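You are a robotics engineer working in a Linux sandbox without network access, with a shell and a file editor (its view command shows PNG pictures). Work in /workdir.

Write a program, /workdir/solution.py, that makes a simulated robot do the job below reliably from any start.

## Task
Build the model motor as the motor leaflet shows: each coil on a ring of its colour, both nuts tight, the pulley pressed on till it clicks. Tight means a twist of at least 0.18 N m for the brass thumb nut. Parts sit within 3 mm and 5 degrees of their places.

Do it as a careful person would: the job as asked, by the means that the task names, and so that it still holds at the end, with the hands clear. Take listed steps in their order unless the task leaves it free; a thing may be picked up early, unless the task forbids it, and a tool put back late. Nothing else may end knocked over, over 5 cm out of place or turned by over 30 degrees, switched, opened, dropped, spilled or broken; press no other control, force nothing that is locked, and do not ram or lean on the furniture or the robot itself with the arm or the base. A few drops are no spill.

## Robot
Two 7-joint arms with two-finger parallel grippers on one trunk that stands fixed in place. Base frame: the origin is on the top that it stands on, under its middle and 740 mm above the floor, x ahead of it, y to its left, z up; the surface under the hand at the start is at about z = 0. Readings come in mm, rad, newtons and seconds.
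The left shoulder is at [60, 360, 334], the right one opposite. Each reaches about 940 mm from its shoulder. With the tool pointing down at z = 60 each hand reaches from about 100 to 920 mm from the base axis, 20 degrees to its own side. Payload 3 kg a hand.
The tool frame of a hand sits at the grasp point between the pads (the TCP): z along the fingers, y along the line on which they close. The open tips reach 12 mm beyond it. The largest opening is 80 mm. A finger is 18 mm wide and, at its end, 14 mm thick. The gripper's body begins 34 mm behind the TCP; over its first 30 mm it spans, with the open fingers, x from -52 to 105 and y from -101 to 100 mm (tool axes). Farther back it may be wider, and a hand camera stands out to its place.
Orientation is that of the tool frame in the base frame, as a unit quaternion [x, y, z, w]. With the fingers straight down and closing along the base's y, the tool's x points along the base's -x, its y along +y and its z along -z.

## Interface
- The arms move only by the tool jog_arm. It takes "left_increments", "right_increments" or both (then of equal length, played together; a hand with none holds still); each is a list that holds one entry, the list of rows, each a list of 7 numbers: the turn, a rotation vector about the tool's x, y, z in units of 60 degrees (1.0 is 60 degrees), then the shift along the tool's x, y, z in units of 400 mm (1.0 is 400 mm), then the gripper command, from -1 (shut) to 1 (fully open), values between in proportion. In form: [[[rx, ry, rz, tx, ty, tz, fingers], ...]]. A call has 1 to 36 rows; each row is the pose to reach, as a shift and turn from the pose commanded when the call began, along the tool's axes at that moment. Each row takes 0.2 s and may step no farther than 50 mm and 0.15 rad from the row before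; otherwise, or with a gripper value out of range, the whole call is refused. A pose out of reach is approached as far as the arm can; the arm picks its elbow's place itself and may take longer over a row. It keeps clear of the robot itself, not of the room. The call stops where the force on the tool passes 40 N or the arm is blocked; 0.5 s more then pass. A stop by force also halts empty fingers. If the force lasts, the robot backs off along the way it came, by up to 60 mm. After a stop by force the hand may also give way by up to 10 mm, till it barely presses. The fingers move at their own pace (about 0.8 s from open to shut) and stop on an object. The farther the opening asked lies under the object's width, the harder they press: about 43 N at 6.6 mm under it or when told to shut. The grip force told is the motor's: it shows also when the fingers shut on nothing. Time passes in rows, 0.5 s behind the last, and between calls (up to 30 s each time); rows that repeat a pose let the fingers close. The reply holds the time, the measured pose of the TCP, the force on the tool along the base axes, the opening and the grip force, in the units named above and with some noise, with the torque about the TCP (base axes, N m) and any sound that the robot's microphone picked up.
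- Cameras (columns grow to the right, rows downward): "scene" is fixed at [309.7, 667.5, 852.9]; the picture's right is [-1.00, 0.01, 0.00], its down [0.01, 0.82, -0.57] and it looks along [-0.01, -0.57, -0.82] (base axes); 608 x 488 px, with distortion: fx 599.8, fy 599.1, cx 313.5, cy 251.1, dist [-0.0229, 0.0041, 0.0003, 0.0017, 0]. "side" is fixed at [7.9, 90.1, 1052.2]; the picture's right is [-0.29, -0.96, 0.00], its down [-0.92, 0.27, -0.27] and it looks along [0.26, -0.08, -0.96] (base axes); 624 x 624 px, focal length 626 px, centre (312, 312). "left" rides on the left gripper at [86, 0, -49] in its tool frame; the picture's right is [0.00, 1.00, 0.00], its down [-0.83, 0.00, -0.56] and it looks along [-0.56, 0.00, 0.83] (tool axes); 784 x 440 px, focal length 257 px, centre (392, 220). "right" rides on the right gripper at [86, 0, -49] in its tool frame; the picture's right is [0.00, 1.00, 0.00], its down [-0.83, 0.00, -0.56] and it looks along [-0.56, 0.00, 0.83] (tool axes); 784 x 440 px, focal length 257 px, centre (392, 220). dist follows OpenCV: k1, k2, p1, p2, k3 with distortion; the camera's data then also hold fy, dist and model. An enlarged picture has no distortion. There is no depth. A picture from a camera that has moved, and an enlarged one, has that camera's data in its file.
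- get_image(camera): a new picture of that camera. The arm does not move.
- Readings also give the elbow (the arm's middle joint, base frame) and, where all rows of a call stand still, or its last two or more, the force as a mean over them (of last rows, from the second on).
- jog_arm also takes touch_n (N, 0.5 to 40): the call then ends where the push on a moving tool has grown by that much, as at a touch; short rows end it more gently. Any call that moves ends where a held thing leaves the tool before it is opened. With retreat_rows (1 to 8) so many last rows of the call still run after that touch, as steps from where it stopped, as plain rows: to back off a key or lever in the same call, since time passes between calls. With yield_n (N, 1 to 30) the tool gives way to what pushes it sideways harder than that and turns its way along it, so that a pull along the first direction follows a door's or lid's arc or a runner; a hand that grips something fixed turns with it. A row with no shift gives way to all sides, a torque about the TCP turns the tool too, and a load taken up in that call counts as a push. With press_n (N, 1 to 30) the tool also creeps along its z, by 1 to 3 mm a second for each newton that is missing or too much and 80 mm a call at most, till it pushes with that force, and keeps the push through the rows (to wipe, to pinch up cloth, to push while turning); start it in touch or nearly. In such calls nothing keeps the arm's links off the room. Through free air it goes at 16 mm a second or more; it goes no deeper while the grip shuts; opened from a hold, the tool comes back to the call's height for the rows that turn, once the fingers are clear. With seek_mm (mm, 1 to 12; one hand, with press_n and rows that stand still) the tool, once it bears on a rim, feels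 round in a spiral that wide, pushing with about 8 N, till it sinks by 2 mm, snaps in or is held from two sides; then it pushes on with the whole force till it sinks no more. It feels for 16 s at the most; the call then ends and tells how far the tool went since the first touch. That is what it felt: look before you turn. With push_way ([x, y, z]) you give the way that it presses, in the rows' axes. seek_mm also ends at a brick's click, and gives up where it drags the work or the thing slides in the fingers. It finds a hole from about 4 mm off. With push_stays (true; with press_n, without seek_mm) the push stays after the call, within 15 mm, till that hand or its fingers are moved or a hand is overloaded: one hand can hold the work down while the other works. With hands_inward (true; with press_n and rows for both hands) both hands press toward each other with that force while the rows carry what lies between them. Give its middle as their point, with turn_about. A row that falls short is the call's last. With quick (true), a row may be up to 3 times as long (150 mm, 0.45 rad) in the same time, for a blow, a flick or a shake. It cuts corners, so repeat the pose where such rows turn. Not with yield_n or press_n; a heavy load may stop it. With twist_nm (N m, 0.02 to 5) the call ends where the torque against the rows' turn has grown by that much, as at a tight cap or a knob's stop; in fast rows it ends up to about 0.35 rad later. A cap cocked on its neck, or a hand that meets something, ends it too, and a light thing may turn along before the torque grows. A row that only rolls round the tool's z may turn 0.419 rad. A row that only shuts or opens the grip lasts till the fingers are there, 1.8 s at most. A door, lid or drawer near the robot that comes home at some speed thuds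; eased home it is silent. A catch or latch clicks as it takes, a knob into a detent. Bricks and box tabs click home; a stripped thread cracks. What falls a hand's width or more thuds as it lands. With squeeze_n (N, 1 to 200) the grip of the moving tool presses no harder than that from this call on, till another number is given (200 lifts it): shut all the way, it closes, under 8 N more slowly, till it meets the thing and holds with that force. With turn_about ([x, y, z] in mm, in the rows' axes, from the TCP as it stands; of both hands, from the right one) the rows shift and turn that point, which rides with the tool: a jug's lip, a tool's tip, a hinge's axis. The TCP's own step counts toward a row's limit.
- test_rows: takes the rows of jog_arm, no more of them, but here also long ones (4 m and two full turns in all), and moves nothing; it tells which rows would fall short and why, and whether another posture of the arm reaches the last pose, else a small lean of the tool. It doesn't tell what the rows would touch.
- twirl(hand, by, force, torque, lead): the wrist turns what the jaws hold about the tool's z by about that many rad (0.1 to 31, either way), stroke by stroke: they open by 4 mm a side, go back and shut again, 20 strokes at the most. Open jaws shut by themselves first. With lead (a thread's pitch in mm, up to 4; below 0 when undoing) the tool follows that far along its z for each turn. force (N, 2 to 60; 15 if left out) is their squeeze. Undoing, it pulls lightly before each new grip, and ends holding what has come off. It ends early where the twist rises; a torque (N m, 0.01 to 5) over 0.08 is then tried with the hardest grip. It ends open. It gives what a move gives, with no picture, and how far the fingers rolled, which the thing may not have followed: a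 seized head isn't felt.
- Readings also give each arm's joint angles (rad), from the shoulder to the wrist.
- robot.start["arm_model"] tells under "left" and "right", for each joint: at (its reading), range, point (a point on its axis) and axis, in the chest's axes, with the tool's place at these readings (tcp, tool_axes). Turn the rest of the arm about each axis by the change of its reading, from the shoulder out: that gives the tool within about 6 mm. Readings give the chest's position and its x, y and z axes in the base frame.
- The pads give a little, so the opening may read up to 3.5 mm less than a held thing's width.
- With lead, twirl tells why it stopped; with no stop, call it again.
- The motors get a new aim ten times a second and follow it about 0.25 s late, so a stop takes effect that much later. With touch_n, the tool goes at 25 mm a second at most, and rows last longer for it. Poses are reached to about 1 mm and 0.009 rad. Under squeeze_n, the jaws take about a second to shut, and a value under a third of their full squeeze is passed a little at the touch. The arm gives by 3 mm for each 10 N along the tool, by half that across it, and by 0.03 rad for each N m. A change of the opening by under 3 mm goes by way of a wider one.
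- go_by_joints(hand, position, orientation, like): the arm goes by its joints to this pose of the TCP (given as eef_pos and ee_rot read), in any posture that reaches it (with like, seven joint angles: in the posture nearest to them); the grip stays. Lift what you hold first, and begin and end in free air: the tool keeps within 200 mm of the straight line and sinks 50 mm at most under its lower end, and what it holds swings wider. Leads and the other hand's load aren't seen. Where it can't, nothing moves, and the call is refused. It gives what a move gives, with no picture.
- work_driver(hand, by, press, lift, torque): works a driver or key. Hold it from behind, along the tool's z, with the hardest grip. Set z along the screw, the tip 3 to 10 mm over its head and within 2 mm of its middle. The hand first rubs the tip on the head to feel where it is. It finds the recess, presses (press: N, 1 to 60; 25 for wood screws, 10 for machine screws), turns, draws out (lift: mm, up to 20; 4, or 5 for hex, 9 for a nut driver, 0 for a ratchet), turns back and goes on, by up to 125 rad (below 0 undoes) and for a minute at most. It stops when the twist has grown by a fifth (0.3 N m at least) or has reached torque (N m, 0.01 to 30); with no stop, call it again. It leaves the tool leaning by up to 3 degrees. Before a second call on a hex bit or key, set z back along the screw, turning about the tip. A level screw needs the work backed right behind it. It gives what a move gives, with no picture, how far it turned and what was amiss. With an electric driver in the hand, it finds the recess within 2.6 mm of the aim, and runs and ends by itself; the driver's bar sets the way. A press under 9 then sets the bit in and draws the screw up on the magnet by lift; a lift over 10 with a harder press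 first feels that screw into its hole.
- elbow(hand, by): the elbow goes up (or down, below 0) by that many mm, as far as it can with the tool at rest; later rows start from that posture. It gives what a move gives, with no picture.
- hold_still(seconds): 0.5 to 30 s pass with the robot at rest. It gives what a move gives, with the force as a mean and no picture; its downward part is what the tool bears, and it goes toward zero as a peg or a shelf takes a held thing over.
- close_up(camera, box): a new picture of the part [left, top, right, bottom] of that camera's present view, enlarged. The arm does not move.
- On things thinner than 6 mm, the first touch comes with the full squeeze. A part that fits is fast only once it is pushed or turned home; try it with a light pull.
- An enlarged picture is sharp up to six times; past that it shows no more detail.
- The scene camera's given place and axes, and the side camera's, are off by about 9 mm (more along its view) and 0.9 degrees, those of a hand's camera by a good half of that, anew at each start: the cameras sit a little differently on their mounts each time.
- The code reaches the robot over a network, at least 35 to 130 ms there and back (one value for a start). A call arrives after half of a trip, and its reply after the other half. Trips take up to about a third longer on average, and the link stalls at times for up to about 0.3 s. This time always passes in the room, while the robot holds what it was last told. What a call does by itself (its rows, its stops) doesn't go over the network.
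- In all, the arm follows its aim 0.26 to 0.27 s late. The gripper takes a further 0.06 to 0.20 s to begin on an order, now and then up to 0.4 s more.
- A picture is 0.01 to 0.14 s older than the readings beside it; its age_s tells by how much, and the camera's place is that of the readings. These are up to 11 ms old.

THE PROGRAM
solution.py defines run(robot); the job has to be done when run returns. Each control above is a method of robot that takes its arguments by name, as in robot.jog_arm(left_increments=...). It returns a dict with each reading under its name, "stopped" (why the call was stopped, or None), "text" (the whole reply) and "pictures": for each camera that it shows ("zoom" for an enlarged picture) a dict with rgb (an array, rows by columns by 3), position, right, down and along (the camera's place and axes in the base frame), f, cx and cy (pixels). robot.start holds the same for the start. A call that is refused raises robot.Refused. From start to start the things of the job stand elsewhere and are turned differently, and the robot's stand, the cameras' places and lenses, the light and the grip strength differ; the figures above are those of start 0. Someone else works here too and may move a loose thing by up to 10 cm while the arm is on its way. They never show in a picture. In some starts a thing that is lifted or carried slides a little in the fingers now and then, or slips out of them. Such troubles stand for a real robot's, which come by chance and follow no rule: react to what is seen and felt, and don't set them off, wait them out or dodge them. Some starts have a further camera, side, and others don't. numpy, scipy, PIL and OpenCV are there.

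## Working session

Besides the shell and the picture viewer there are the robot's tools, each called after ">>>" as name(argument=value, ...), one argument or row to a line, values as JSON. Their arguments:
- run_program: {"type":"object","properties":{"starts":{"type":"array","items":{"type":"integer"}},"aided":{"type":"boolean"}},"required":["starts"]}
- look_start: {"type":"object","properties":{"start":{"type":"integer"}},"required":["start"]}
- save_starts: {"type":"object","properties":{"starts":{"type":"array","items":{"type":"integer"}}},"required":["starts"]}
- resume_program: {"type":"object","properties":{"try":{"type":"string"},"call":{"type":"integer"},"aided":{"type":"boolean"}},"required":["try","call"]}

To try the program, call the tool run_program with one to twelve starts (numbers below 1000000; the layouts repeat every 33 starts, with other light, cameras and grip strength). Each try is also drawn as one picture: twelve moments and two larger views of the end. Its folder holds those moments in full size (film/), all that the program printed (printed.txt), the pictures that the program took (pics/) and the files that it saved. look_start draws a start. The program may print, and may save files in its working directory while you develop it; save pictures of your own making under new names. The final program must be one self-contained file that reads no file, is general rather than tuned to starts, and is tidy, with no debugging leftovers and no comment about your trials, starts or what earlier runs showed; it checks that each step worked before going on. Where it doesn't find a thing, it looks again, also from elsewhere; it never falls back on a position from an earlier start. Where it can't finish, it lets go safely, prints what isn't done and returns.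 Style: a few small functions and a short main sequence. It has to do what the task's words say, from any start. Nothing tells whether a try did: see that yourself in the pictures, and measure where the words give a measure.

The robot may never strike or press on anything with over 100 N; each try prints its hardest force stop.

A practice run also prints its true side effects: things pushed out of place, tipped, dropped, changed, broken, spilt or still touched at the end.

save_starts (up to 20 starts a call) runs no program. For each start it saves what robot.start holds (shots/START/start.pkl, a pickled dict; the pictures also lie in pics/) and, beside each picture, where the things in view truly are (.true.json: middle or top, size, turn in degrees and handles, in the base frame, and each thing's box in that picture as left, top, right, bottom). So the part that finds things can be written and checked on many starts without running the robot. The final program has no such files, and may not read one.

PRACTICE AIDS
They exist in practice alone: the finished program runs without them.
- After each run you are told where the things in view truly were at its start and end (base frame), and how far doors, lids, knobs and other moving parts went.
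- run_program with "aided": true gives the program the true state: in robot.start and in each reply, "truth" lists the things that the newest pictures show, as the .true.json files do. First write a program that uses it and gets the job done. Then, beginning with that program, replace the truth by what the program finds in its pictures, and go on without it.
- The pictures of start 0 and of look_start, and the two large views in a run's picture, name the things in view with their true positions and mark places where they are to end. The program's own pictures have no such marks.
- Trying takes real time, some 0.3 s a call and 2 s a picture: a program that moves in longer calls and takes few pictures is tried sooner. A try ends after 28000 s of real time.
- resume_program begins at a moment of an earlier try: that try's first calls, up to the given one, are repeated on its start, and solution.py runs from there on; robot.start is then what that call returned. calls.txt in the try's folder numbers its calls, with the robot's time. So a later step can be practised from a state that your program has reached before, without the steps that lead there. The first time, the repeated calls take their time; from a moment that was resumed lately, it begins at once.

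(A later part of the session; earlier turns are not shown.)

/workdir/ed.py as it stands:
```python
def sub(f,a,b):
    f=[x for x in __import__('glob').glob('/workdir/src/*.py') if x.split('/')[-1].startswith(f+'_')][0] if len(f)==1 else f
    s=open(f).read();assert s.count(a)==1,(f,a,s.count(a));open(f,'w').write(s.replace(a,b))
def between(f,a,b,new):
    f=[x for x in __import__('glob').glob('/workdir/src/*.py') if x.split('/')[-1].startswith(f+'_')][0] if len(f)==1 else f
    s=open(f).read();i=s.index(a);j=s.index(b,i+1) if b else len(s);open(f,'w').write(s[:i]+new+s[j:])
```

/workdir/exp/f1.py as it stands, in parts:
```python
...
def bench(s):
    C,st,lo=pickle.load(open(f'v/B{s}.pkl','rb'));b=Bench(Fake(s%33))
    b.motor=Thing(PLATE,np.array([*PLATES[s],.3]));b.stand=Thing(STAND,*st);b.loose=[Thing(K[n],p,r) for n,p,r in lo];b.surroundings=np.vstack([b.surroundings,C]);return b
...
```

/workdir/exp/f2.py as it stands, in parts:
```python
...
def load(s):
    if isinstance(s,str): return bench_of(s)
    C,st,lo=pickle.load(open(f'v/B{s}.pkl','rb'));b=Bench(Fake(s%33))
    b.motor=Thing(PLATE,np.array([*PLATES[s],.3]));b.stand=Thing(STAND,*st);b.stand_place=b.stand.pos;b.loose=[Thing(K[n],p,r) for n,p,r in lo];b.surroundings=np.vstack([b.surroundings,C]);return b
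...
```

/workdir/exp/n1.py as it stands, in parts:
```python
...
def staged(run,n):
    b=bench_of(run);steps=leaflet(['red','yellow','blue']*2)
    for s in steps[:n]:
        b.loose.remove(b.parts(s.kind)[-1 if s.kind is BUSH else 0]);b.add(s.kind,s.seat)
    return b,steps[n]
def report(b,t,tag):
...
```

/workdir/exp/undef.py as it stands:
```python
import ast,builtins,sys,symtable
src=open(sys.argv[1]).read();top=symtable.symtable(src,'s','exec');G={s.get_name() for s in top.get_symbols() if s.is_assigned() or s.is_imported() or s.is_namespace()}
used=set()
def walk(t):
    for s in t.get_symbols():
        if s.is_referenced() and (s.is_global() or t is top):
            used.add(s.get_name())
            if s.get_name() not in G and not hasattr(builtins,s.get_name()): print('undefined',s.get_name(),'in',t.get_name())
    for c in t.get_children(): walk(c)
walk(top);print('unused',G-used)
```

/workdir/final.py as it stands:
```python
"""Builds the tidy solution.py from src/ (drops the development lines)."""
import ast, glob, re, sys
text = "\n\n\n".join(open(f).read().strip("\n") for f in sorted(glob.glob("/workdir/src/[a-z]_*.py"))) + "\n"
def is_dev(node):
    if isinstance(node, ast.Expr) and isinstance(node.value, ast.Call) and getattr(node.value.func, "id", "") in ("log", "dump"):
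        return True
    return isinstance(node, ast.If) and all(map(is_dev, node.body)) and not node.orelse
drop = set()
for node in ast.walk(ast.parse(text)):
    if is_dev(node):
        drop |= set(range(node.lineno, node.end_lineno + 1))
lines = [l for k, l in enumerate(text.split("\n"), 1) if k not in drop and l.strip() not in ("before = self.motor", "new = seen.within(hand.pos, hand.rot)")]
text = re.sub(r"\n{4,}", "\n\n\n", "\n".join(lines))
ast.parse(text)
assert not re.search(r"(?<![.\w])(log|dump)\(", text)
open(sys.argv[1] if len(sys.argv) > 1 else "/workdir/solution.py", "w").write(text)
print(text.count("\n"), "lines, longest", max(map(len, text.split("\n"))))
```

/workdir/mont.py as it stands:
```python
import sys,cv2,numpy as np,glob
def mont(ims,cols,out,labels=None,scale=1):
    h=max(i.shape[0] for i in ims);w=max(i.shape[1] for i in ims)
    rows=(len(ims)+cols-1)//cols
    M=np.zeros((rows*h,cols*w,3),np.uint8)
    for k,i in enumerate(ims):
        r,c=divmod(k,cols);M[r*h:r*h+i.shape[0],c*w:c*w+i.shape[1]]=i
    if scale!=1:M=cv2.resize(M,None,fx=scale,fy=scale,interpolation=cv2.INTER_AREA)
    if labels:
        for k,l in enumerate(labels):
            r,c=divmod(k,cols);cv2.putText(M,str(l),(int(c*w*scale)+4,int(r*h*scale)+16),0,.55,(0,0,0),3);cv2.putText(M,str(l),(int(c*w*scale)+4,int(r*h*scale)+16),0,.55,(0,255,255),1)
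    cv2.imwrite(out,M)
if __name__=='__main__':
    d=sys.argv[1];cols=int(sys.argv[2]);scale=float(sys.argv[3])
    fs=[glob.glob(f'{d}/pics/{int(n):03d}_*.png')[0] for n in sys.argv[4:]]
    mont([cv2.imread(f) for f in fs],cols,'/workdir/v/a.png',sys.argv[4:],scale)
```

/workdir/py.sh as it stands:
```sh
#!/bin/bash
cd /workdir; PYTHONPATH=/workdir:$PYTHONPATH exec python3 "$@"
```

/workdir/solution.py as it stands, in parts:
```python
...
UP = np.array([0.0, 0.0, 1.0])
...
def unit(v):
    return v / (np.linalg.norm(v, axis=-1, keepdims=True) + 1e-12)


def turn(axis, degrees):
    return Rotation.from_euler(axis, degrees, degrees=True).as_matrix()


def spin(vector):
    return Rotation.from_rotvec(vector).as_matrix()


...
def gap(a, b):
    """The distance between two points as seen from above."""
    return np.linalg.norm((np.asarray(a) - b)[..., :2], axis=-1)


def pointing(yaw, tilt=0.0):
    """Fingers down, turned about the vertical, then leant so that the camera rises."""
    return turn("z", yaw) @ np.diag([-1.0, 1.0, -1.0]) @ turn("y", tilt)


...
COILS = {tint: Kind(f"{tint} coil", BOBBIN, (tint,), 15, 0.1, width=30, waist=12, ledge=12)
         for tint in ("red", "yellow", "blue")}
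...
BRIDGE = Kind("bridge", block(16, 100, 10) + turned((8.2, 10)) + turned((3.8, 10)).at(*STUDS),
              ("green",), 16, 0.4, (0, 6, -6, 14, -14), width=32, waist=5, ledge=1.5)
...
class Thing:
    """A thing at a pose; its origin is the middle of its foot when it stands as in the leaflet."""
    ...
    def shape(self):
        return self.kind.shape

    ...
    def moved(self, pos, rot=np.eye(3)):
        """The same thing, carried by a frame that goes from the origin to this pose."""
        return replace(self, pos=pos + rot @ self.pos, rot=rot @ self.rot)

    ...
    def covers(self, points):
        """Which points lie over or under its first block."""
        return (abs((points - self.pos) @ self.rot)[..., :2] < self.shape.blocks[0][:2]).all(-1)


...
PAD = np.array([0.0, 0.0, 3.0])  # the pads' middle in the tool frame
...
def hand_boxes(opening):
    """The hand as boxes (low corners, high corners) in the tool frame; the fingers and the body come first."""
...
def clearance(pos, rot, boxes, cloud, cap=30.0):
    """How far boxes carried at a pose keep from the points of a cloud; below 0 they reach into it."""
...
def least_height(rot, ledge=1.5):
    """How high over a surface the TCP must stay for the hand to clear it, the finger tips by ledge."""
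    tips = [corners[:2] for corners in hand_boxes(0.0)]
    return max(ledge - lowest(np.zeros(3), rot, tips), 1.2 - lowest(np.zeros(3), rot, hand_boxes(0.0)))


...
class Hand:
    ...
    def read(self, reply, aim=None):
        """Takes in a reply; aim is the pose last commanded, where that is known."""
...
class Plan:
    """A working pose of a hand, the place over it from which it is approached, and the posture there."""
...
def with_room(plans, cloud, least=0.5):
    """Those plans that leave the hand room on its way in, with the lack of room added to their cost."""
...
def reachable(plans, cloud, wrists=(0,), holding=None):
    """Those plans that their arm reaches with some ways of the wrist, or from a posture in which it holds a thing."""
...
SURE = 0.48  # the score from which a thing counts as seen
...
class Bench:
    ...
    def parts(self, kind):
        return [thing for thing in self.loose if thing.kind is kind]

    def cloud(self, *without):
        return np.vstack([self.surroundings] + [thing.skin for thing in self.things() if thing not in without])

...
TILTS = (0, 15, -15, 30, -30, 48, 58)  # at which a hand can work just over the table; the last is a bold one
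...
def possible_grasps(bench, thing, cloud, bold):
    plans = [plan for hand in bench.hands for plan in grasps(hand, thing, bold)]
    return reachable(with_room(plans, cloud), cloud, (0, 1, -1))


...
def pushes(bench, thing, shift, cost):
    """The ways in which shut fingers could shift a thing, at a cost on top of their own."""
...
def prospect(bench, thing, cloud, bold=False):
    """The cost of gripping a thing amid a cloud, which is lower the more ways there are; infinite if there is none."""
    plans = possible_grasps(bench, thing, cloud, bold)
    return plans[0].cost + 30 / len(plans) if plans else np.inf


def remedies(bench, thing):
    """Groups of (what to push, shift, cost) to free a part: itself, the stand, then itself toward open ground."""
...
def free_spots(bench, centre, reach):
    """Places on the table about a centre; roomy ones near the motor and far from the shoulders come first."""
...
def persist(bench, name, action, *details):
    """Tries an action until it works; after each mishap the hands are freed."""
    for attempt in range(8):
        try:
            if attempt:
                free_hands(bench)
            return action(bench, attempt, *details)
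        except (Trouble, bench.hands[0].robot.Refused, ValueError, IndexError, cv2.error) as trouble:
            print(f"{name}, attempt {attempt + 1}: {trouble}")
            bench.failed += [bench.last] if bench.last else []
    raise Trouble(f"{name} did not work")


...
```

```bash
cd /workdir; sed -n 1303,1428p solution.py; sed -n 440,535p solution.py
```

```text
def placing(hand, held, goal, rise):
    """The pose of a hand that brings what it holds to a goal."""
    rot = goal.rot @ held.rot.T
    pos = goal.pos - rot @ held.pos
    return Plan(hand, pos, rot, pos + rise * UP, opening=held.span + 5, thing=goal, held=held)


def placings(bench, hand, held, q, step):
    """The ways in which a hand could bring what it holds from a posture to its seat, the cheapest first."""
    goal, cloud = step.done(bench.motor), bench.cloud()
    plans = [placing(hand, held, replace(goal, rot=goal.rot @ turn("z", yaw)), step.entry - step.seat[2] + HOVER)
             for yaw in range(0, 360, 180 if step.kind is BRIDGE else 15)]
    return reachable(with_room(plans, cloud), cloud, holding=q)


def leans(held):
    """How far from upright a held thing would be at each tilt of the hand."""
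    return np.array([angle(pointing(0, tilt) @ held.axis, UP) for tilt in TILTS])


def possible_grasps(bench, thing, cloud, bold):
    plans = [plan for hand in bench.hands for plan in grasps(hand, thing, bold)]
    return reachable(with_room(plans, cloud), cloud, (0, 1, -1))


def grasp_plans(bench, step, things, bold):
    """The ways to take one of some things for a step; the best are those from which it can go straight to its seat."""
    plans, onward = [], {}
    for thing in things:
        plans += possible_grasps(bench, thing, bench.cloud(thing), bold)
    for plan in plans:
        key = plan.hand, wrist(plan.q), *np.round(np.r_[plan.held.axis * 20, plan.held.pos / 4])
        if key not in onward:
            ways = bench.ranked(placings(bench, plan.hand, plan.held, plan.q, step))
            onward[key] = ways[0].cost if ways else DETOUR + 3 * leans(plan.held).min() + 100 * abs(wrist(plan.q))
        plan.cost += onward[key]
    return sorted(plans, key=lambda plan: plan.cost)


def free_shifts(bench, thing, lengths):
    """The level shifts of some lengths by which a thing would meet nothing, or only slide along what it touches."""
    cloud, skin = bench.cloud(thing), thing.skin
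    hindrances, side = KDTree(cloud[cloud[:, 2] > skin[:, 2].min() + 3]), thing.rot[:, abs(thing.rot[2]).argmin()]
    least = np.clip(hindrances.query(skin)[0].min() - 2, 0.3, 4)
    for yaw in range(0, 360, 90 if thing.shape.blocks else 30):
        way = turn("z", yaw) @ unit(side * [1, 1, 0])
        for length in lengths:
            if hindrances.query(skin[::3] + np.linspace(10, length, 12)[:, None, None] * way)[0].min() < least:
                break
            yield length * way


def pushes(bench, thing, shift, cost):
    """The ways in which shut fingers could shift a thing, at a cost on top of their own."""
    cloud, skin, way, plans = bench.cloud(thing), thing.skin, unit(shift), []
    start = thing.middle * [1, 1, 0] + (((skin - thing.middle) @ way).min() - 22) * way + skin[:, 2].min() * UP
    cloud, stroke = cloud[gap(cloud, start + shift / 2) < 220 + np.linalg.norm(shift) / 2], shift + 10 * way
    for yaw, tilt, aside in product(range(0, 360, 45), TILTS, (0, 4, -4)):
        rot = pointing(np.degrees(np.arctan2(way[1], way[0])) + yaw, tilt)
        pos = start + aside * np.cross(UP, way) - rot @ PAD * [1, 1, 0] + least_height(rot, 2.5) * UP
        total = cost + 0.1 * (np.linalg.norm(shift) + abs(tilt)) + 5 * (yaw % 90 > 0) + 2 * abs(aside)
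        if all(clearance(pos + t * stroke, rot, hand_boxes(0.0), cloud) > 1 for t in (1, 0.75, 0.5, 0.25)):
            plans += [Plan(hand, pos, rot, pos + 60 * UP, total, opening=0.0, stroke=stroke) for hand in bench.hands]
    return reachable(with_room(plans, bench.cloud()), bench.cloud())


def prospect(bench, thing, cloud, bold=False):
    """The cost of gripping a thing amid a cloud, which is lower the more ways there are; infinite if there is none."""
    plans = possible_grasps(bench, thing, cloud, bold)
    return plans[0].cost + 30 / len(plans) if plans else np.inf


def remedies(bench, thing):
    """Groups of (what to push, shift, cost) to free a part: itself, the stand, then itself toward open ground."""
    cloud, stand = bench.cloud(thing), bench.stand
    yield [(thing, shift, prospect(bench, thing.moved(shift), cloud))
           for shift in free_shifts(bench, thing, (25, 50, 80, 120, 170)[:None if thing.kind is BRIDGE else 3])]
    yield [(stand, shift, prospect(bench, thing, np.vstack([bench.cloud(thing, stand), stand.skin + shift]), True))
           for shift in (free_shifts(bench, stand, [30]) if stand else ())
           if gap(stand.pos + shift, bench.stand_place) < 38 and shift @ (stand.pos - thing.pos) > 0]
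    spots = np.array(free_spots(bench, thing.pos, 360))
    yield [(thing, shift, min(prospect(bench, thing.moved(shift), cloud), 100 + gap(spots, thing.pos + shift).min()))
           for shift in free_shifts(bench, thing, (40, 80, 130, 180, 230))
           if gap(spots, thing.pos + shift).min() < max(gap(spots, thing.pos).min(), 60)]


def nudge(bench, thing):
    """Makes one push so that a hand can get at a part; failing that, trims the map, which is generous, beside it."""
    for group in remedies(bench, thing):
        if plan := bench.arrive([plan for remedy in group if remedy[2] < np.inf for plan in pushes(bench, *remedy)]):
            plan.hand.ease(plan.pos, plan.rot)
            plan.hand.jog(plan.pos + plan.stroke, step=10, touch_n=10)
            plan.hand.jog(plan.hand.aim[0] - 5 * unit(plan.stroke) + 60 * UP, step=20)
            return
    bench.surroundings = bench.surroundings[KDTree(thing.skin).query(bench.surroundings)[0] > 22]


def close_look(bench, hand, thing):
    """Notes how the hand's camera shows a loose thing from close by."""
    view = look(hand, thing.middle, 2.2 * np.ptp(thing.skin, axis=0).max() + 60)
    screens = [bench.motor, bench.stand] if bench.stand else [bench.motor]
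    if thing.kind.small:
        seen = examined(thing.kind, thing.middle * [1, 1, 0] + thing.skin[:, 2].min() * UP, [view], screens)
    else:
        seen = settled(thing, [view], 3.0, screens)
    if seen.score < 0.85 * SURE:
        raise Trouble("it is no longer where it was")
    thing.pos, thing.rot, thing.score = seen.pos, seen.rot, seen.score


def fetch(bench, step, things):
    """Takes one of some things for a step, and tells which hand holds it."""
    if not things:
        raise Trouble("it is not to be seen")
    things = [thing for thing in things if thing.score > SURE] or things
    for _ in range(3):
        for bold in (False, True):
            if plan := bench.arrive(grasp_plans(bench, step, things, bold)):
                break
        else:
            nudge(bench, things[0])
            raise Trouble("no hand gets at it")
        hand, thing = plan.hand, plan.thing
        hand.ease(plan.short(40), plan.rot)
                   for t in np.linspace(0.05, 1, 20))


# ---------------------------------------------------------------- planning moves

@dataclass(eq=False)
class Plan:
    """A working pose of a hand, the place over it from which it is approached, and the posture there."""
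    hand: Hand
    pos: np.ndarray
    rot: np.ndarray
    over: np.ndarray
    cost: float = 0.0
    q: np.ndarray = None
    opening: float = 80.0  # of the fingers, at its widest
    thing: Thing = None  # that it takes, or is to put in place
    held: Thing = None  # the same in the tool frame
    stroke: np.ndarray = None  # by which it pushes a thing

    def apart(self, other):
        """How much two plans for one thing differ, in mm and degrees together."""
        return (np.linalg.norm(self.pos - other.pos) + 40 * np.linalg.norm(self.rot - other.rot)
                + 0.5 * angle(self.held.axis, other.held.axis))

    def room(self, cloud):
        """How far the hand keeps from a cloud on its way in; if it meets the cloud, 0 or less."""
        room = np.inf
        for pos in self.pos + np.outer([0, 0.5, 1, 0.25], self.over - self.pos):
            if room > 0:
                room = min(room, clearance(pos, self.rot, hand_boxes(self.opening), cloud))
        return room

    def short(self, distance):
        """The place on the way in that is so far short of the working pose."""
        return self.pos + distance * unit(self.over - self.pos)

    def passes(self, pos, rot):
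        return gap(self.pos, pos) < 25 and np.linalg.norm(self.rot - rot) < 0.3

    def resembles(self, other):
        return self.hand is other.hand and (abs(self.q - other.q) < [0.15] * 6 + [1.0]).all()


def robot_cloud(hands):
    """The robot's own fixed parts: the mast, and the arms' pedestals and shoulders."""
    mast = Shape(((0, 0, 50, 0, 110), (-30, 0, 35, 110, 500), (25, 0, 35, 70, 125)))
    pedestal = Shape(((-35, 0, 95, 0, 30), (0, 0, 80, 0, 34), (0, 0, 103, 34, 90), (0, 0, 96, 90, 270),
                      (0, 0, 120, 270, 400)))
    return np.vstack([mast.skin] + [pedestal.skin + hand.chain.shoulder * [1, 0.986, 0] for hand in hands])


def arm_clearance(joints, cloud, cap=30.0):
    """How far the wrist and the forearm keep from a cloud and from the other arm, given the joints' points."""
    balls = np.array([joints[5], (joints[5] + joints[6]) / 2, 0.7 * joints[5] + 0.3 * joints[3], joints[3]])
    near = cloud[cloud[:, 2] > balls[:, 2].min() - 90]
    return min((cdist(near, balls) - 60).min(initial=cap), cdist(balls, joints[:1] * [1, -1, 1]).min() - 210)


def with_room(plans, cloud, least=0.5):
    """Those plans that leave the hand room on its way in, with the lack of room added to their cost."""
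    plans = [plan for plan in plans if lowest(plan.pos, plan.rot, hand_boxes(plan.opening)) > 0.8]
    if plans:
        cloud = cloud[KDTree([plan.pos[:2] for plan in plans]).query(cloud[:, :2])[0] < 220]
    rooms = [plan.room(cloud) for plan in plans]
    return [replace(plan, cost=plan.cost + 90 / (room + 1.5)) for plan, room in zip(plans, rooms) if room >= least]


def postures(chain, plans, wrists, since):
    """The postures in which an arm reaches some plans, the cheapest first: plan, cost, posture at work and over it."""
    seeds, owner = chain.seeds(np.array([plan.pos for plan in plans]), wrists, since)
    if not len(owner):
        return []
    pos, rot, over = (np.array([getattr(plan, key) for plan in plans])[owner] for key in ("pos", "rot", "over"))
    q, good = chain.solve(pos, rot, seeds)
    q_over, good_over = chain.solve(over, rot, q, steps=16)
    strain = np.maximum(abs(chain.strain(q)), abs(chain.strain(q_over)))
    cost = (8 * (strain ** 12).sum(1) + 2 * abs(q[:, 2]) + 2 * abs(q[:, 4]) + 2 * abs(q_over - q).max(1)
            + (3 if wrist(since) else 0.4) * abs(q_over - since).max(1))
    return [(plans[owner[k]], cost[k], q[k], q_over[k]) for k in cost.argsort() if good[k] and good_over[k]]


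def reachable(plans, cloud, wrists=(0,), holding=None):
    """Those plans that their arm reaches with some ways of the wrist, or from a posture in which it holds a thing."""
    found, cloud, wrists = {}, cloud[cloud[:, 2] > 25], wrists if holding is None else [wrist(holding)]
    for hand in {plan.hand for plan in plans}:
        own = [plan for plan in plans if plan.hand is hand]
        for plan, cost, q, q_over in postures(hand.chain, own, wrists, hand.q if holding is None else holding):
            if wrist(q_over) in wrists and (plan, wrist(q_over)) not in found:
                room = min(arm_clearance(joints, cloud) for joints in hand.chain.forward(np.array([q, q_over]))[2])
                if room > 0:
                    cost += plan.cost + 0.3 * (30 - room) + 15 * abs(wrist(q_over))
                    found[plan, wrist(q_over)] = replace(plan, q=q_over, cost=cost)
    return sorted(found.values(), key=lambda plan: plan.cost)


def route_room(hand, way, cloud):
```

```bash
cd /workdir; ls runs/041_start744 runs/041_start793; tail -n +1 runs/041_start793/calls.txt | tail -150 | cut -c1-150 | awk '{print}' | tail -100; wc -l runs/041_start744/calls.txt
```

```text
runs/041_start744:
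calls.txt
film
film.png
pics
printed.txt
solution.py

runs/041_start793:
calls.txt
film
film.png
pics
printed.txt
solution.py
926 936.4 s test_rows
927 937.7 s go_by_joints
928 937.8 s test_rows
929 937.8 s get_image
930 937.9 s close_up
931 938.0 s test_rows
932 939.5 s go_by_joints
933 939.5 s test_rows
934 939.5 s get_image
935 939.6 s close_up
936 939.7 s test_rows
937 941.6 s go_by_joints
938 941.7 s test_rows
939 941.7 s get_image
940 941.8 s close_up
941 953.9 s test_rows
942 956.2 s jog_arm
943 957.9 s go_by_joints
944 959.6 s go_by_joints
945 959.6 s test_rows
946 962.6 s jog_arm
947 968.8 s jog_arm
948 970.4 s jog_arm
949 971.5 s jog_arm
950 975.9 s jog_arm
951 977.6 s go_by_joints
952 980.0 s go_by_joints
953 982.5 s go_by_joints
954 984.1 s go_by_joints
955 984.1 s test_rows
956 986.2 s go_by_joints
957 988.1 s go_by_joints
958 988.2 s test_rows
959 988.2 s get_image
960 988.3 s close_up
961 988.4 s test_rows
962 989.7 s go_by_joints
963 989.7 s test_rows
964 989.7 s get_image
965 989.8 s close_up
966 989.9 s test_rows
967 991.2 s go_by_joints
968 991.3 s test_rows
969 991.3 s get_image
970 991.4 s close_up
971 991.5 s test_rows
972 993.0 s go_by_joints
973 993.1 s test_rows
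974 993.1 s get_image
975 993.2 s close_up
976 993.2 s test_rows
977 995.1 s go_by_joints
978 995.2 s test_rows
979 995.2 s get_image
980 995.3 s close_up
981 998.0 s go_by_joints
982 999.7 s go_by_joints
983 1002.1 s go_by_joints
984 1003.8 s go_by_joints
985 1003.9 s test_rows
986 1005.6 s jog_arm
987 1007.7 s go_by_joints
988 1009.6 s go_by_joints
989 1009.7 s test_rows
990 1009.7 s get_image
991 1009.8 s close_up
992 1009.8 s test_rows
993 1011.1 s go_by_joints
994 1011.2 s test_rows
995 1011.2 s get_image
996 1011.3 s close_up
997 1011.4 s test_rows
998 1012.7 s go_by_joints
999 1012.8 s test_rows
1000 1012.8 s get_image
1001 1012.9 s close_up
1002 1013.0 s test_rows
1003 1014.6 s go_by_joints
1004 1014.6 s test_rows
1005 1014.7 s get_image
1006 1014.7 s close_up
1007 1014.8 s test_rows
1008 1016.1 s go_by_joints
1009 1016.1 s test_rows
1010 1016.2 s get_image
1011 1016.2 s close_up
1012 1024.4 s test_rows
1013 1026.0 s jog_arm
1014 1027.9 s go_by_joints
1015 1030.2 s go_by_joints
1016 1030.2 s test_rows
1017 1033.2 s jog_arm
1018 1039.3 s jog_arm
1019 1040.7 s jog_arm
1020 1041.7 s jog_arm
1021 1046.0 s jog_arm
1022 1048.0 s go_by_joints
1023 1049.9 s go_by_joints
1024 1051.7 s go_by_joints
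1025 1053.7 s go_by_joints
1204 runs/041_start744/calls.txt
```

```bash
cd /workdir; ls runs/041_start793/pics | wc -l; ls runs/041_start793/pics | grep png | tail -70 | tr '\n' ' '; ls runs/041_start793/film; awk '$4=="jog_arm"{d=$2-p; if(d>4.5) print $0, d} {p=$2}' runs/041_start793/calls.txt | tail -14
```

```text
506
760_right.png 761_zoom.png 765_right.png 766_zoom.png 770_right.png 771_zoom.png 775_right.png 776_zoom.png 780_right.png 781_zoom.png 802_left.png 803_zoom.png 807_left.png 808_zoom.png 812_left.png 813_zoom.png 817_left.png 818_zoom.png 822_left.png 823_zoom.png 833_right.png 834_zoom.png 838_right.png 839_zoom.png 843_right.png 844_zoom.png 849_right.png 850_zoom.png 854_right.png 855_zoom.png 877_left.png 878_zoom.png 882_left.png 883_zoom.png 887_left.png 888_zoom.png 892_left.png 893_zoom.png 897_left.png 898_zoom.png 905_right.png 906_zoom.png 910_right.png 911_zoom.png 915_right.png 916_zoom.png 920_right.png 921_zoom.png 942_left.png 943_zoom.png 947_left.png 948_zoom.png 952_left.png 953_zoom.png 957_left.png 958_zoom.png 962_left.png 963_zoom.png 967_left.png 968_zoom.png 976_right.png 977_zoom.png 981_right.png 982_zoom.png 986_right.png 987_zoom.png 991_right.png 992_zoom.png 997_right.png 998_zoom.png 00_0s.png
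01_34s.png
02_94s.png
03_133s.png
04_186s.png
05_260s.png
06_362s.png
07_501s.png
08_685s.png
09_805s.png
10_942s.png
11_1054s.png
481 519.6 s jog_arm 9.4
664 696.4 s jog_arm 8.2
876 902.7 s jog_arm 6.2
947 968.8 s jog_arm 6.2
1018 1039.3 s jog_arm 6.1
```

View /workdir/runs/041_start793/film.png

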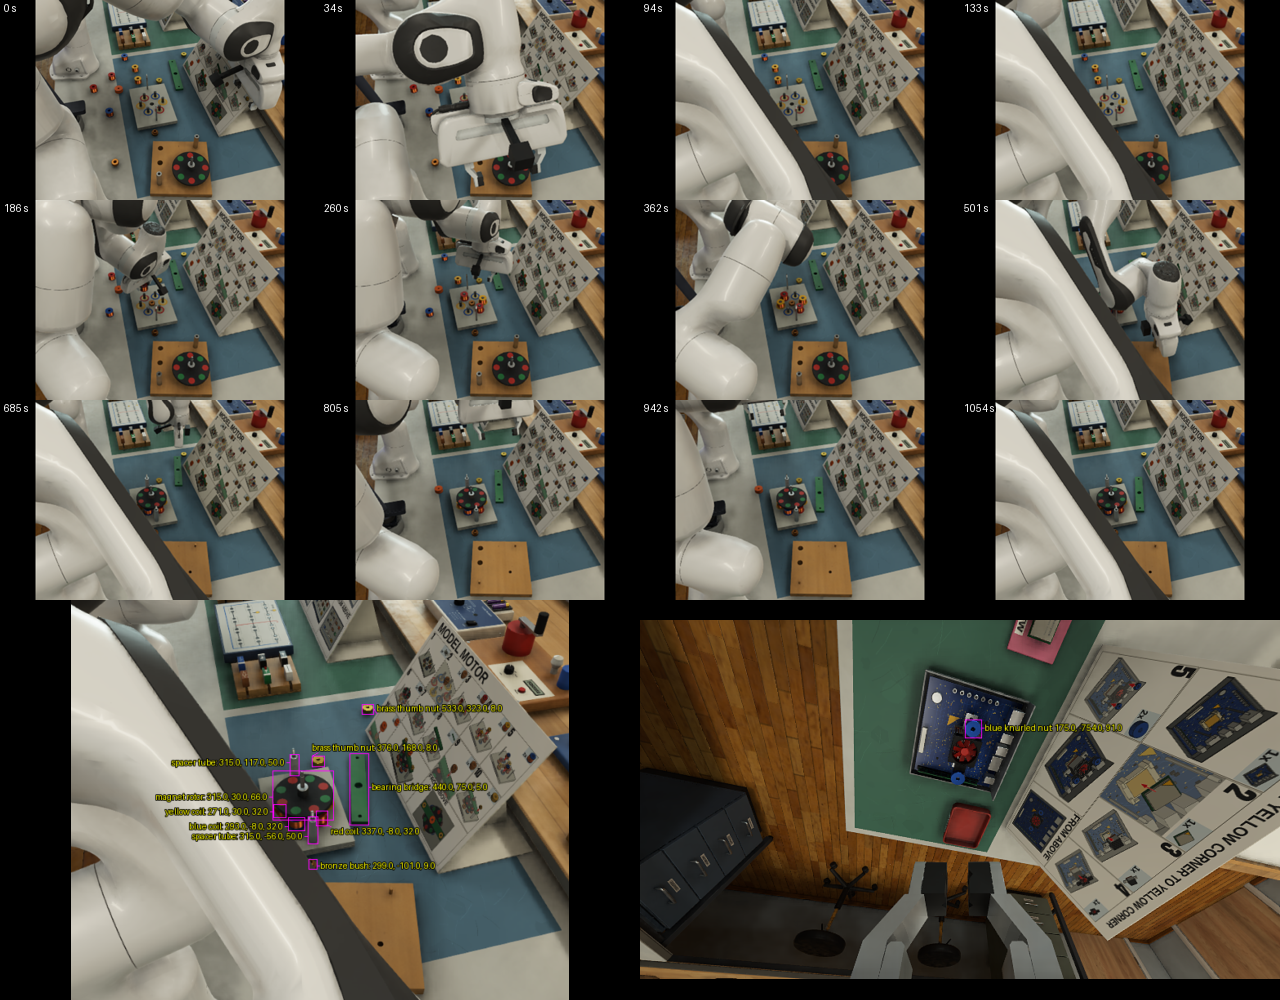

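```bash
cd /workdir; ls runs/*/bench.pkl | sed 's/.*runs.//; s/.bench.pkl//' | awk -F'start' '{print $0, $2%33}' | awk '$2==18||$2==1' | tr '\n' ';'; grep -n "BRIDGE = \|^BRIDGE\|^ROTOR\|^PLATE\|^COILS" -A2 solution.py | head -30
cat > exp/p1.py <<'E'
from dv import *
from multiprocessing import Pool
sys.path.insert(0,'exp')
from n1 import staged
def case(k):
    b,s=staged('037_start265',10);t=b.parts(BRIDGE)[0];t0=time.time()
    if k is None: return 'orig',t.pos,np.degrees(np.arctan2(t.rot[1,1],t.rot[0,1])),len(possible_grasps(b,t,b.cloud(t),False))
    t.pos=np.array([k[0],k[1],0.]);t.rot=turn('z',k[2]+90)
    out=[k]
    for offs in ((0,25,-25,45,-45),):
        out+=[len(possible_grasps(b,t,b.cloud(t),False)),len(possible_grasps(b,t,b.cloud(t),True))]
    for g in remedies(b,t):
        out.append([(r[1].round().tolist()[:2],r[2].__round__(0),len(pushes(b,*r)) if r[2]<np.inf else None) for r in g])
    return out,round(time.time()-t0)
if __name__=='__main__':
    for r in Pool(2).imap(case,[None,(440,75,-104),(460,155,-104)]): print(*r,flush=True)
E
timeout 100 ./py.sh exp/p1.py
```

```text
025_start133 1;035_start249 18;036_start265 1;037_start265 1;170:COILS = {tint: Kind(f"{tint} coil", BOBBIN, (tint,), 15, 0.1, width=30, waist=12, ledge=12)
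171-         for tint in ("red", "yellow", "blue")}
172-BUSH = Kind("bush", turned((4.2, 1), (5.4, 0), (6.8, 0), (7.8, 1), (7.8, 8), (11.8, 8), (11.8, 17), (10.9, 18),
--
180:ROTOR = Kind("rotor", turned((4, 0), (4, 16), (11, 16), (11, 37), (58, 37), (58, 43), (11, 43), (11, 63), (4, 63),
181-                             (4, 92), (3, 92), (3, 103), (2, 104)),
182-             ("red", "green"), 54, 0.02, (0, 34, 132), width=8, waist=82)
183:BRIDGE = Kind("bridge", block(16, 100, 10) + turned((8.2, 10)) + turned((3.8, 10)).at(*STUDS),
184-              ("green",), 16, 0.4, (0, 6, -6, 14, -14), width=32, waist=5, ledge=1.5)
185:PLATE = Kind("base plate", block(75, 105, SLAB_TOP) + turned((8, 19.6)) + turned((3, 20), (3, 100)).at(*STUDS)
186-             + turned((18.3, 20), (13.1, 20), (5, 20), (5, 44), (3.5, 46)).at(*CORES), tuple(COILS), 62, 0.012, (0,))
187-PEG = turned((4, 0), (4, 14))  # on the stand, inside each spacer
orig [456.93 197.01  -0.  ] -95.27125557160318 0
[(440, 75, -104), 0, 0, [([24.0, -6.0], inf, None), ([6.0, 24.0], inf, None), ([12.0, 49.0], inf, None), ([19.0, 78.0], inf, None), ([29.0, 116.0], inf, None), ([-6.0, -24.0], inf, None)], [([-29.0, 8.0], inf, None), ([-8.0, -29.0], inf, None)], [([39.0, -10.0], np.float64(211.0), 0), ([10.0, 39.0], np.float64(212.0), 40), ([19.0, 78.0], np.float64(175.0), 24), ([31.0, 126.0], np.float64(139.0), 6)]] 2
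[(460, 155, -104), 0, 0, [([24.0, -6.0], inf, None), ([6.0, 24.0], inf, None), ([12.0, 49.0], inf, None), ([-24.0, 6.0], inf, None), ([-6.0, -24.0], inf, None), ([-12.0, -49.0], inf, None), ([-19.0, -78.0], inf, None)], [([-29.0, 8.0], inf, None), ([-8.0, -29.0], inf, None)], [([10.0, 39.0], np.float64(186.0), 26), ([-19.0, -78.0], np.float64(204.0), 28)]] 1
```

```bash
cd /workdir; cat > /tmp/m.py <<'E'
from dv import *
fs=['runs/041_start793/pics/'+f for f in sorted(os.listdir('runs/041_start793/pics')) if f.endswith('zoom.png')]
pick=[]
for f in fs:
    j=json.load(open(f[:-4]+'.json'));n=int(os.path.basename(f)[:3])
    if n>560 and abs(j['position'][1]-120)<25 and j['position'][2]>460: pick.append(f)
print(pick)
mont([cv2.imread(f) for f in pick],3,'/workdir/v/a.png',[os.path.basename(f) for f in pick],.6)
E
./py.sh /tmp/m.py
```

```text
['runs/041_start793/pics/589_zoom.png', 'runs/041_start793/pics/818_zoom.png']
```

View /workdir/v/a.png

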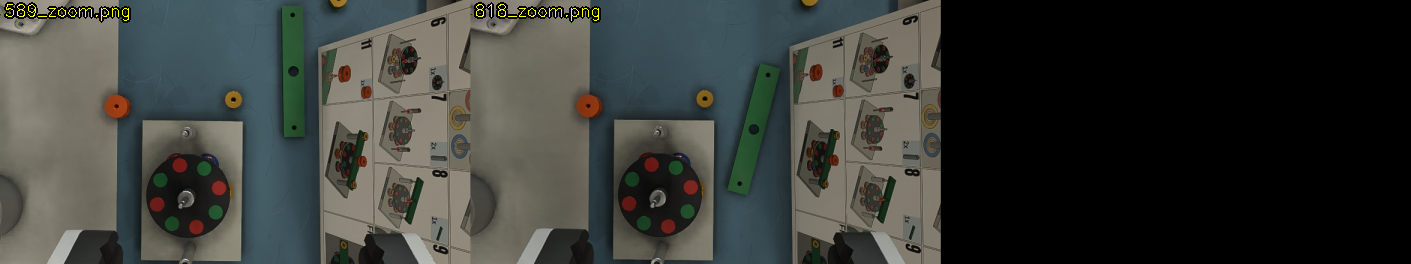

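```bash
cd /workdir; cat > /tmp/x.py <<'E'
from ed import *
between('i','def free_shifts(','def prospect(','''def hindrances(thing, cloud):
    """A tree of those points of a cloud that a thing could meet as it slides, and how near it may come to them."""
    tree = KDTree(cloud[cloud[:, 2] > thing.skin[:, 2].min() + 3])
    return tree, np.clip(tree.query(thing.skin)[0].min() - 2, 0.3, 4)


def free_shifts(thing, cloud, lengths):
    """The level shifts of some lengths by which a thing would meet nothing, or only slide along what it touches."""
    (tree, least), side = hindrances(thing, cloud), thing.rot[:, abs(thing.rot[2]).argmin()]
    for yaw in range(0, 360, 90 if thing.shape.blocks else 30):
        way = turn("z", yaw) @ unit(side * [1, 1, 0])
        for length in lengths:
            if tree.query(thing.skin[::3] + np.linspace(10, length, 12)[:, None, None] * way)[0].min() < least:
                break
            yield length * way


def swivels(bridge, cloud):
    """Slanting pushes on an end of the bridge, which turn it as they shift it: the end, its shift and the outcome."""
    tree, least = hindrances(bridge, cloud)
    for sign, slant, length in product((1, -1), (30, -30), (30, 55)):
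        along = sign * unit(bridge.rot[:, 1] * [1, 1, 0])
        end, shift = bridge.middle - 100 * along, length * turn("z", slant) @ along
        after = bridge.moved(-end).moved(end + shift, spin(np.cross(shift, along) / 140))
        if tree.query(after.skin)[0].min() >= least:
            yield end, shift, after


def pushes(bench, thing, shift, cost, contact=None):
    """The ways in which shut fingers could shift a thing, or one point of it, at a cost on top of their own."""
    cloud, skin, way, plans = bench.cloud(thing), thing.skin, unit(shift), []
    contact = thing.middle + ((skin - thing.middle) @ way).min() * way if contact is None else contact - 4 * way
    start = contact * [1, 1, 0] - 22 * way + skin[:, 2].min() * UP
    cloud, stroke = cloud[gap(cloud, start + shift / 2) < 220 + np.linalg.norm(shift) / 2], shift + 10 * way
    for yaw, tilt, aside in product(range(0, 360, 45), TILTS, (0, 4, -4)):
        rot = pointing(np.degrees(np.arctan2(way[1], way[0])) + yaw, tilt)
        pos = start + aside * np.cross(UP, way) - rot @ PAD * [1, 1, 0] + least_height(rot, 2.5) * UP
        total = cost + 0.1 * (np.linalg.norm(shift) + abs(tilt)) + 5 * (yaw % 90 > 0) + 2 * abs(aside)
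        if all(clearance(pos + t * stroke, rot, hand_boxes(0.0), cloud) > 1 for t in (1, 0.75, 0.5, 0.25)):
            plans += [Plan(hand, pos, rot, pos + 60 * UP, total, opening=0.0, stroke=stroke) for hand in bench.hands]
    return reachable(with_room(plans, bench.cloud()), bench.cloud())


''')
between('i','def remedies(','    spots = np.array(free_spots(bench, thing.pos, 360))','''def ways_out(bench, thing, cloud):
    """The free shifts of a part, each with the prospect of gripping it afterwards."""
    return [(shift, prospect(bench, thing.moved(shift), cloud))
            for shift in free_shifts(thing, cloud, (25, 50, 80, 120, 170)[:None if thing.kind is BRIDGE else 3])]


def remedies(bench, thing):
    """Groups of (what to push, shift, cost) to free a part: itself, the stand, its end, itself toward open ground."""
    cloud, stand = bench.cloud(thing), bench.stand
    yield [(thing, shift, cost) for shift, cost in ways_out(bench, thing, cloud)]
    yield [(stand, shift, prospect(bench, thing, np.vstack([bench.cloud(thing, stand), stand.skin + shift]), True))
           for shift in (free_shifts(stand, bench.cloud(stand), [30]) if stand else ())
           if gap(stand.pos + shift, bench.stand_place) < 38 and shift @ (stand.pos - thing.pos) > 0]
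    yield [(thing, shift, min((cost for _, cost in ways_out(bench, after, cloud)), default=np.inf), end)
           for end, shift, after in (swivels(thing, cloud) if thing.kind is BRIDGE else ())]
''')
sub('i','for shift in free_shifts(bench, thing, (40, 80, 130, 180, 230))','for shift in free_shifts(thing, cloud, (40, 80, 130, 180, 230))')
sub('i','''    things = [thing for thing in things if thing.score > SURE] or things
''','''    things = [thing for thing in things if thing.score > SURE] or things
    things = [thing for thing in things if bench.motor.covers(thing.middle)] or things  # these are in the way
''')
sub('j','for attempt in range(8):','for attempt in range(12):')
E
./py.sh /tmp/x.py; grep -n "free_shifts" src/*.py; grep -n "def covers" -A6 solution.py; grep -n "def moved" -A5 solution.py
cat > exp/p2.py <<'E'
from dv import *
from multiprocessing import Pool
sys.path.insert(0,'exp')
from n1 import staged,report
def case(k):
    if len(k)==1:
        b,s=staged('035_start249',5);b.loose.remove(b.parts(COILS['blue'])[0])
        t=Thing(COILS['blue'],np.zeros(3),turn('z',k[0])@turn('x',90));t=t.moved(np.array([350.,-104,35])-t.middle);b.loose.append(t)
        return b.motor.pos,b.motor.covers(t.middle),report(b,t,k)
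    b,s=staged('037_start265',10);t=b.parts(BRIDGE)[0];t0=time.time()
    t.pos=np.array([k[0],k[1],0.]);t.rot=turn('z',k[2]+90);out=[k]
    for n in range(6):
        if possible_grasps(b,t,b.cloud(t),False) or possible_grasps(b,t,b.cloud(t),True): out.append('GRIP');break
        for gi,g in enumerate(remedies(b,t)):
            ps=sorted([(p.cost,i,p) for i,r in enumerate(g) if r[2]<np.inf for p in pushes(b,*r)],key=lambda x:x[0])
            if ps: break
        else: out.append('NONE');break
        r=g[ps[0][1]]
        if r[0] is t:
            a=[a for e,s,a in swivels(t,b.cloud(t)) if np.allclose(s,r[1])][0] if gi==2 else t.moved(r[1]);t.pos,t.rot=a.pos,a.rot
        else: b.stand=b.stand.moved(r[1])
        out.append((gi,len(ps),t.pos.round()[:2].tolist(),round(float(np.degrees(np.arctan2(t.rot[1,1],t.rot[0,1]))))))
    return out,round(time.time()-t0)
if __name__=='__main__':
    for r in Pool(2).imap(case,[(440,75,-104),(452,120,-104),(450,40,-80),(440,100,-90),(0,),(45,),(90,),(135,)]): print(*r,flush=True)
E
timeout 170 ./py.sh exp/p2.py
```

```text
src/i_handle.py:102:def free_shifts(thing, cloud, lengths):
src/i_handle.py:148:            for shift in free_shifts(thing, cloud, (25, 50, 80, 120, 170)[:None if thing.kind is BRIDGE else 3])]
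src/i_handle.py:156:           for shift in (free_shifts(stand, bench.cloud(stand), [30]) if stand else ())
src/i_handle.py:162:           for shift in free_shifts(thing, cloud, (40, 80, 130, 180, 230))
239:    def covers(self, points):
240-        """Which points lie over or under its first block."""
241-        return (abs((points - self.pos) @ self.rot)[..., :2] < self.shape.blocks[0][:2]).all(-1)
242-
243-
244-# ---------------------------------------------------------------- arms and hands
245-
224:    def moved(self, pos, rot=np.eye(3)):
225-        """The same thing, carried by a frame that goes from the origin to this pose."""
226-        return replace(self, pos=pos + rot @ self.pos, rot=rot @ self.rot)
227-
228-    def within(self, pos, rot):
229-        """The same thing, given in the frame that has this pose."""
[(440, 75, -104), (2, 44, [430.0, 51.0], 82), (0, 38, [413.0, -67.0], 82), 'GRIP'] 7
[(452, 120, -104), (2, 186, [471.0, 162.0], 87), (0, 97, [477.0, 282.0], 87), 'GRIP'] 9
[(450, 40, -80), 'GRIP'] 0
[(440, 100, -90), (0, 173, [440.0, 270.0], 90), 'GRIP'] 3
[ 315.3  -168.3     0.07] True [(0,), 'blue coil', [350.0, -104.0, 35.0], 'graspable']
[ 315.3  -168.3     0.07] True [(45,), 'blue coil', [350.0, -104.0, 35.0], 'graspable']
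[ 315.3  -168.3     0.07] True [(90,), 'blue coil', [350.0, -104.0, 35.0], 'graspable']
[ 315.3  -168.3     0.07] True [(135,), 'blue coil', [350.0, -104.0, 35.0], 'graspable']
```

```bash
cd /workdir; python3 final.py; python3 exp/undef.py solution.py; awk 'length>120' solution.py | wc -l; python3 -c "import ast;ast.parse(open('solution.py').read())"; cp solution.py /tmp/final_042.py; cp -r src /tmp/src_042; diff /tmp/final_041.py solution.py | grep -c '^[<>]'; grep -n "log(\|dump(\|open(" solution.py
```

```text
1763 lines, longest 120
unused {'run'}
0
52
678:            logs = np.log(image + 25)
805:    image = cv2.GaussianBlur(np.log(view.rgb.mean(2, dtype=np.float32) + 30), (0, 0), 0.6)
```

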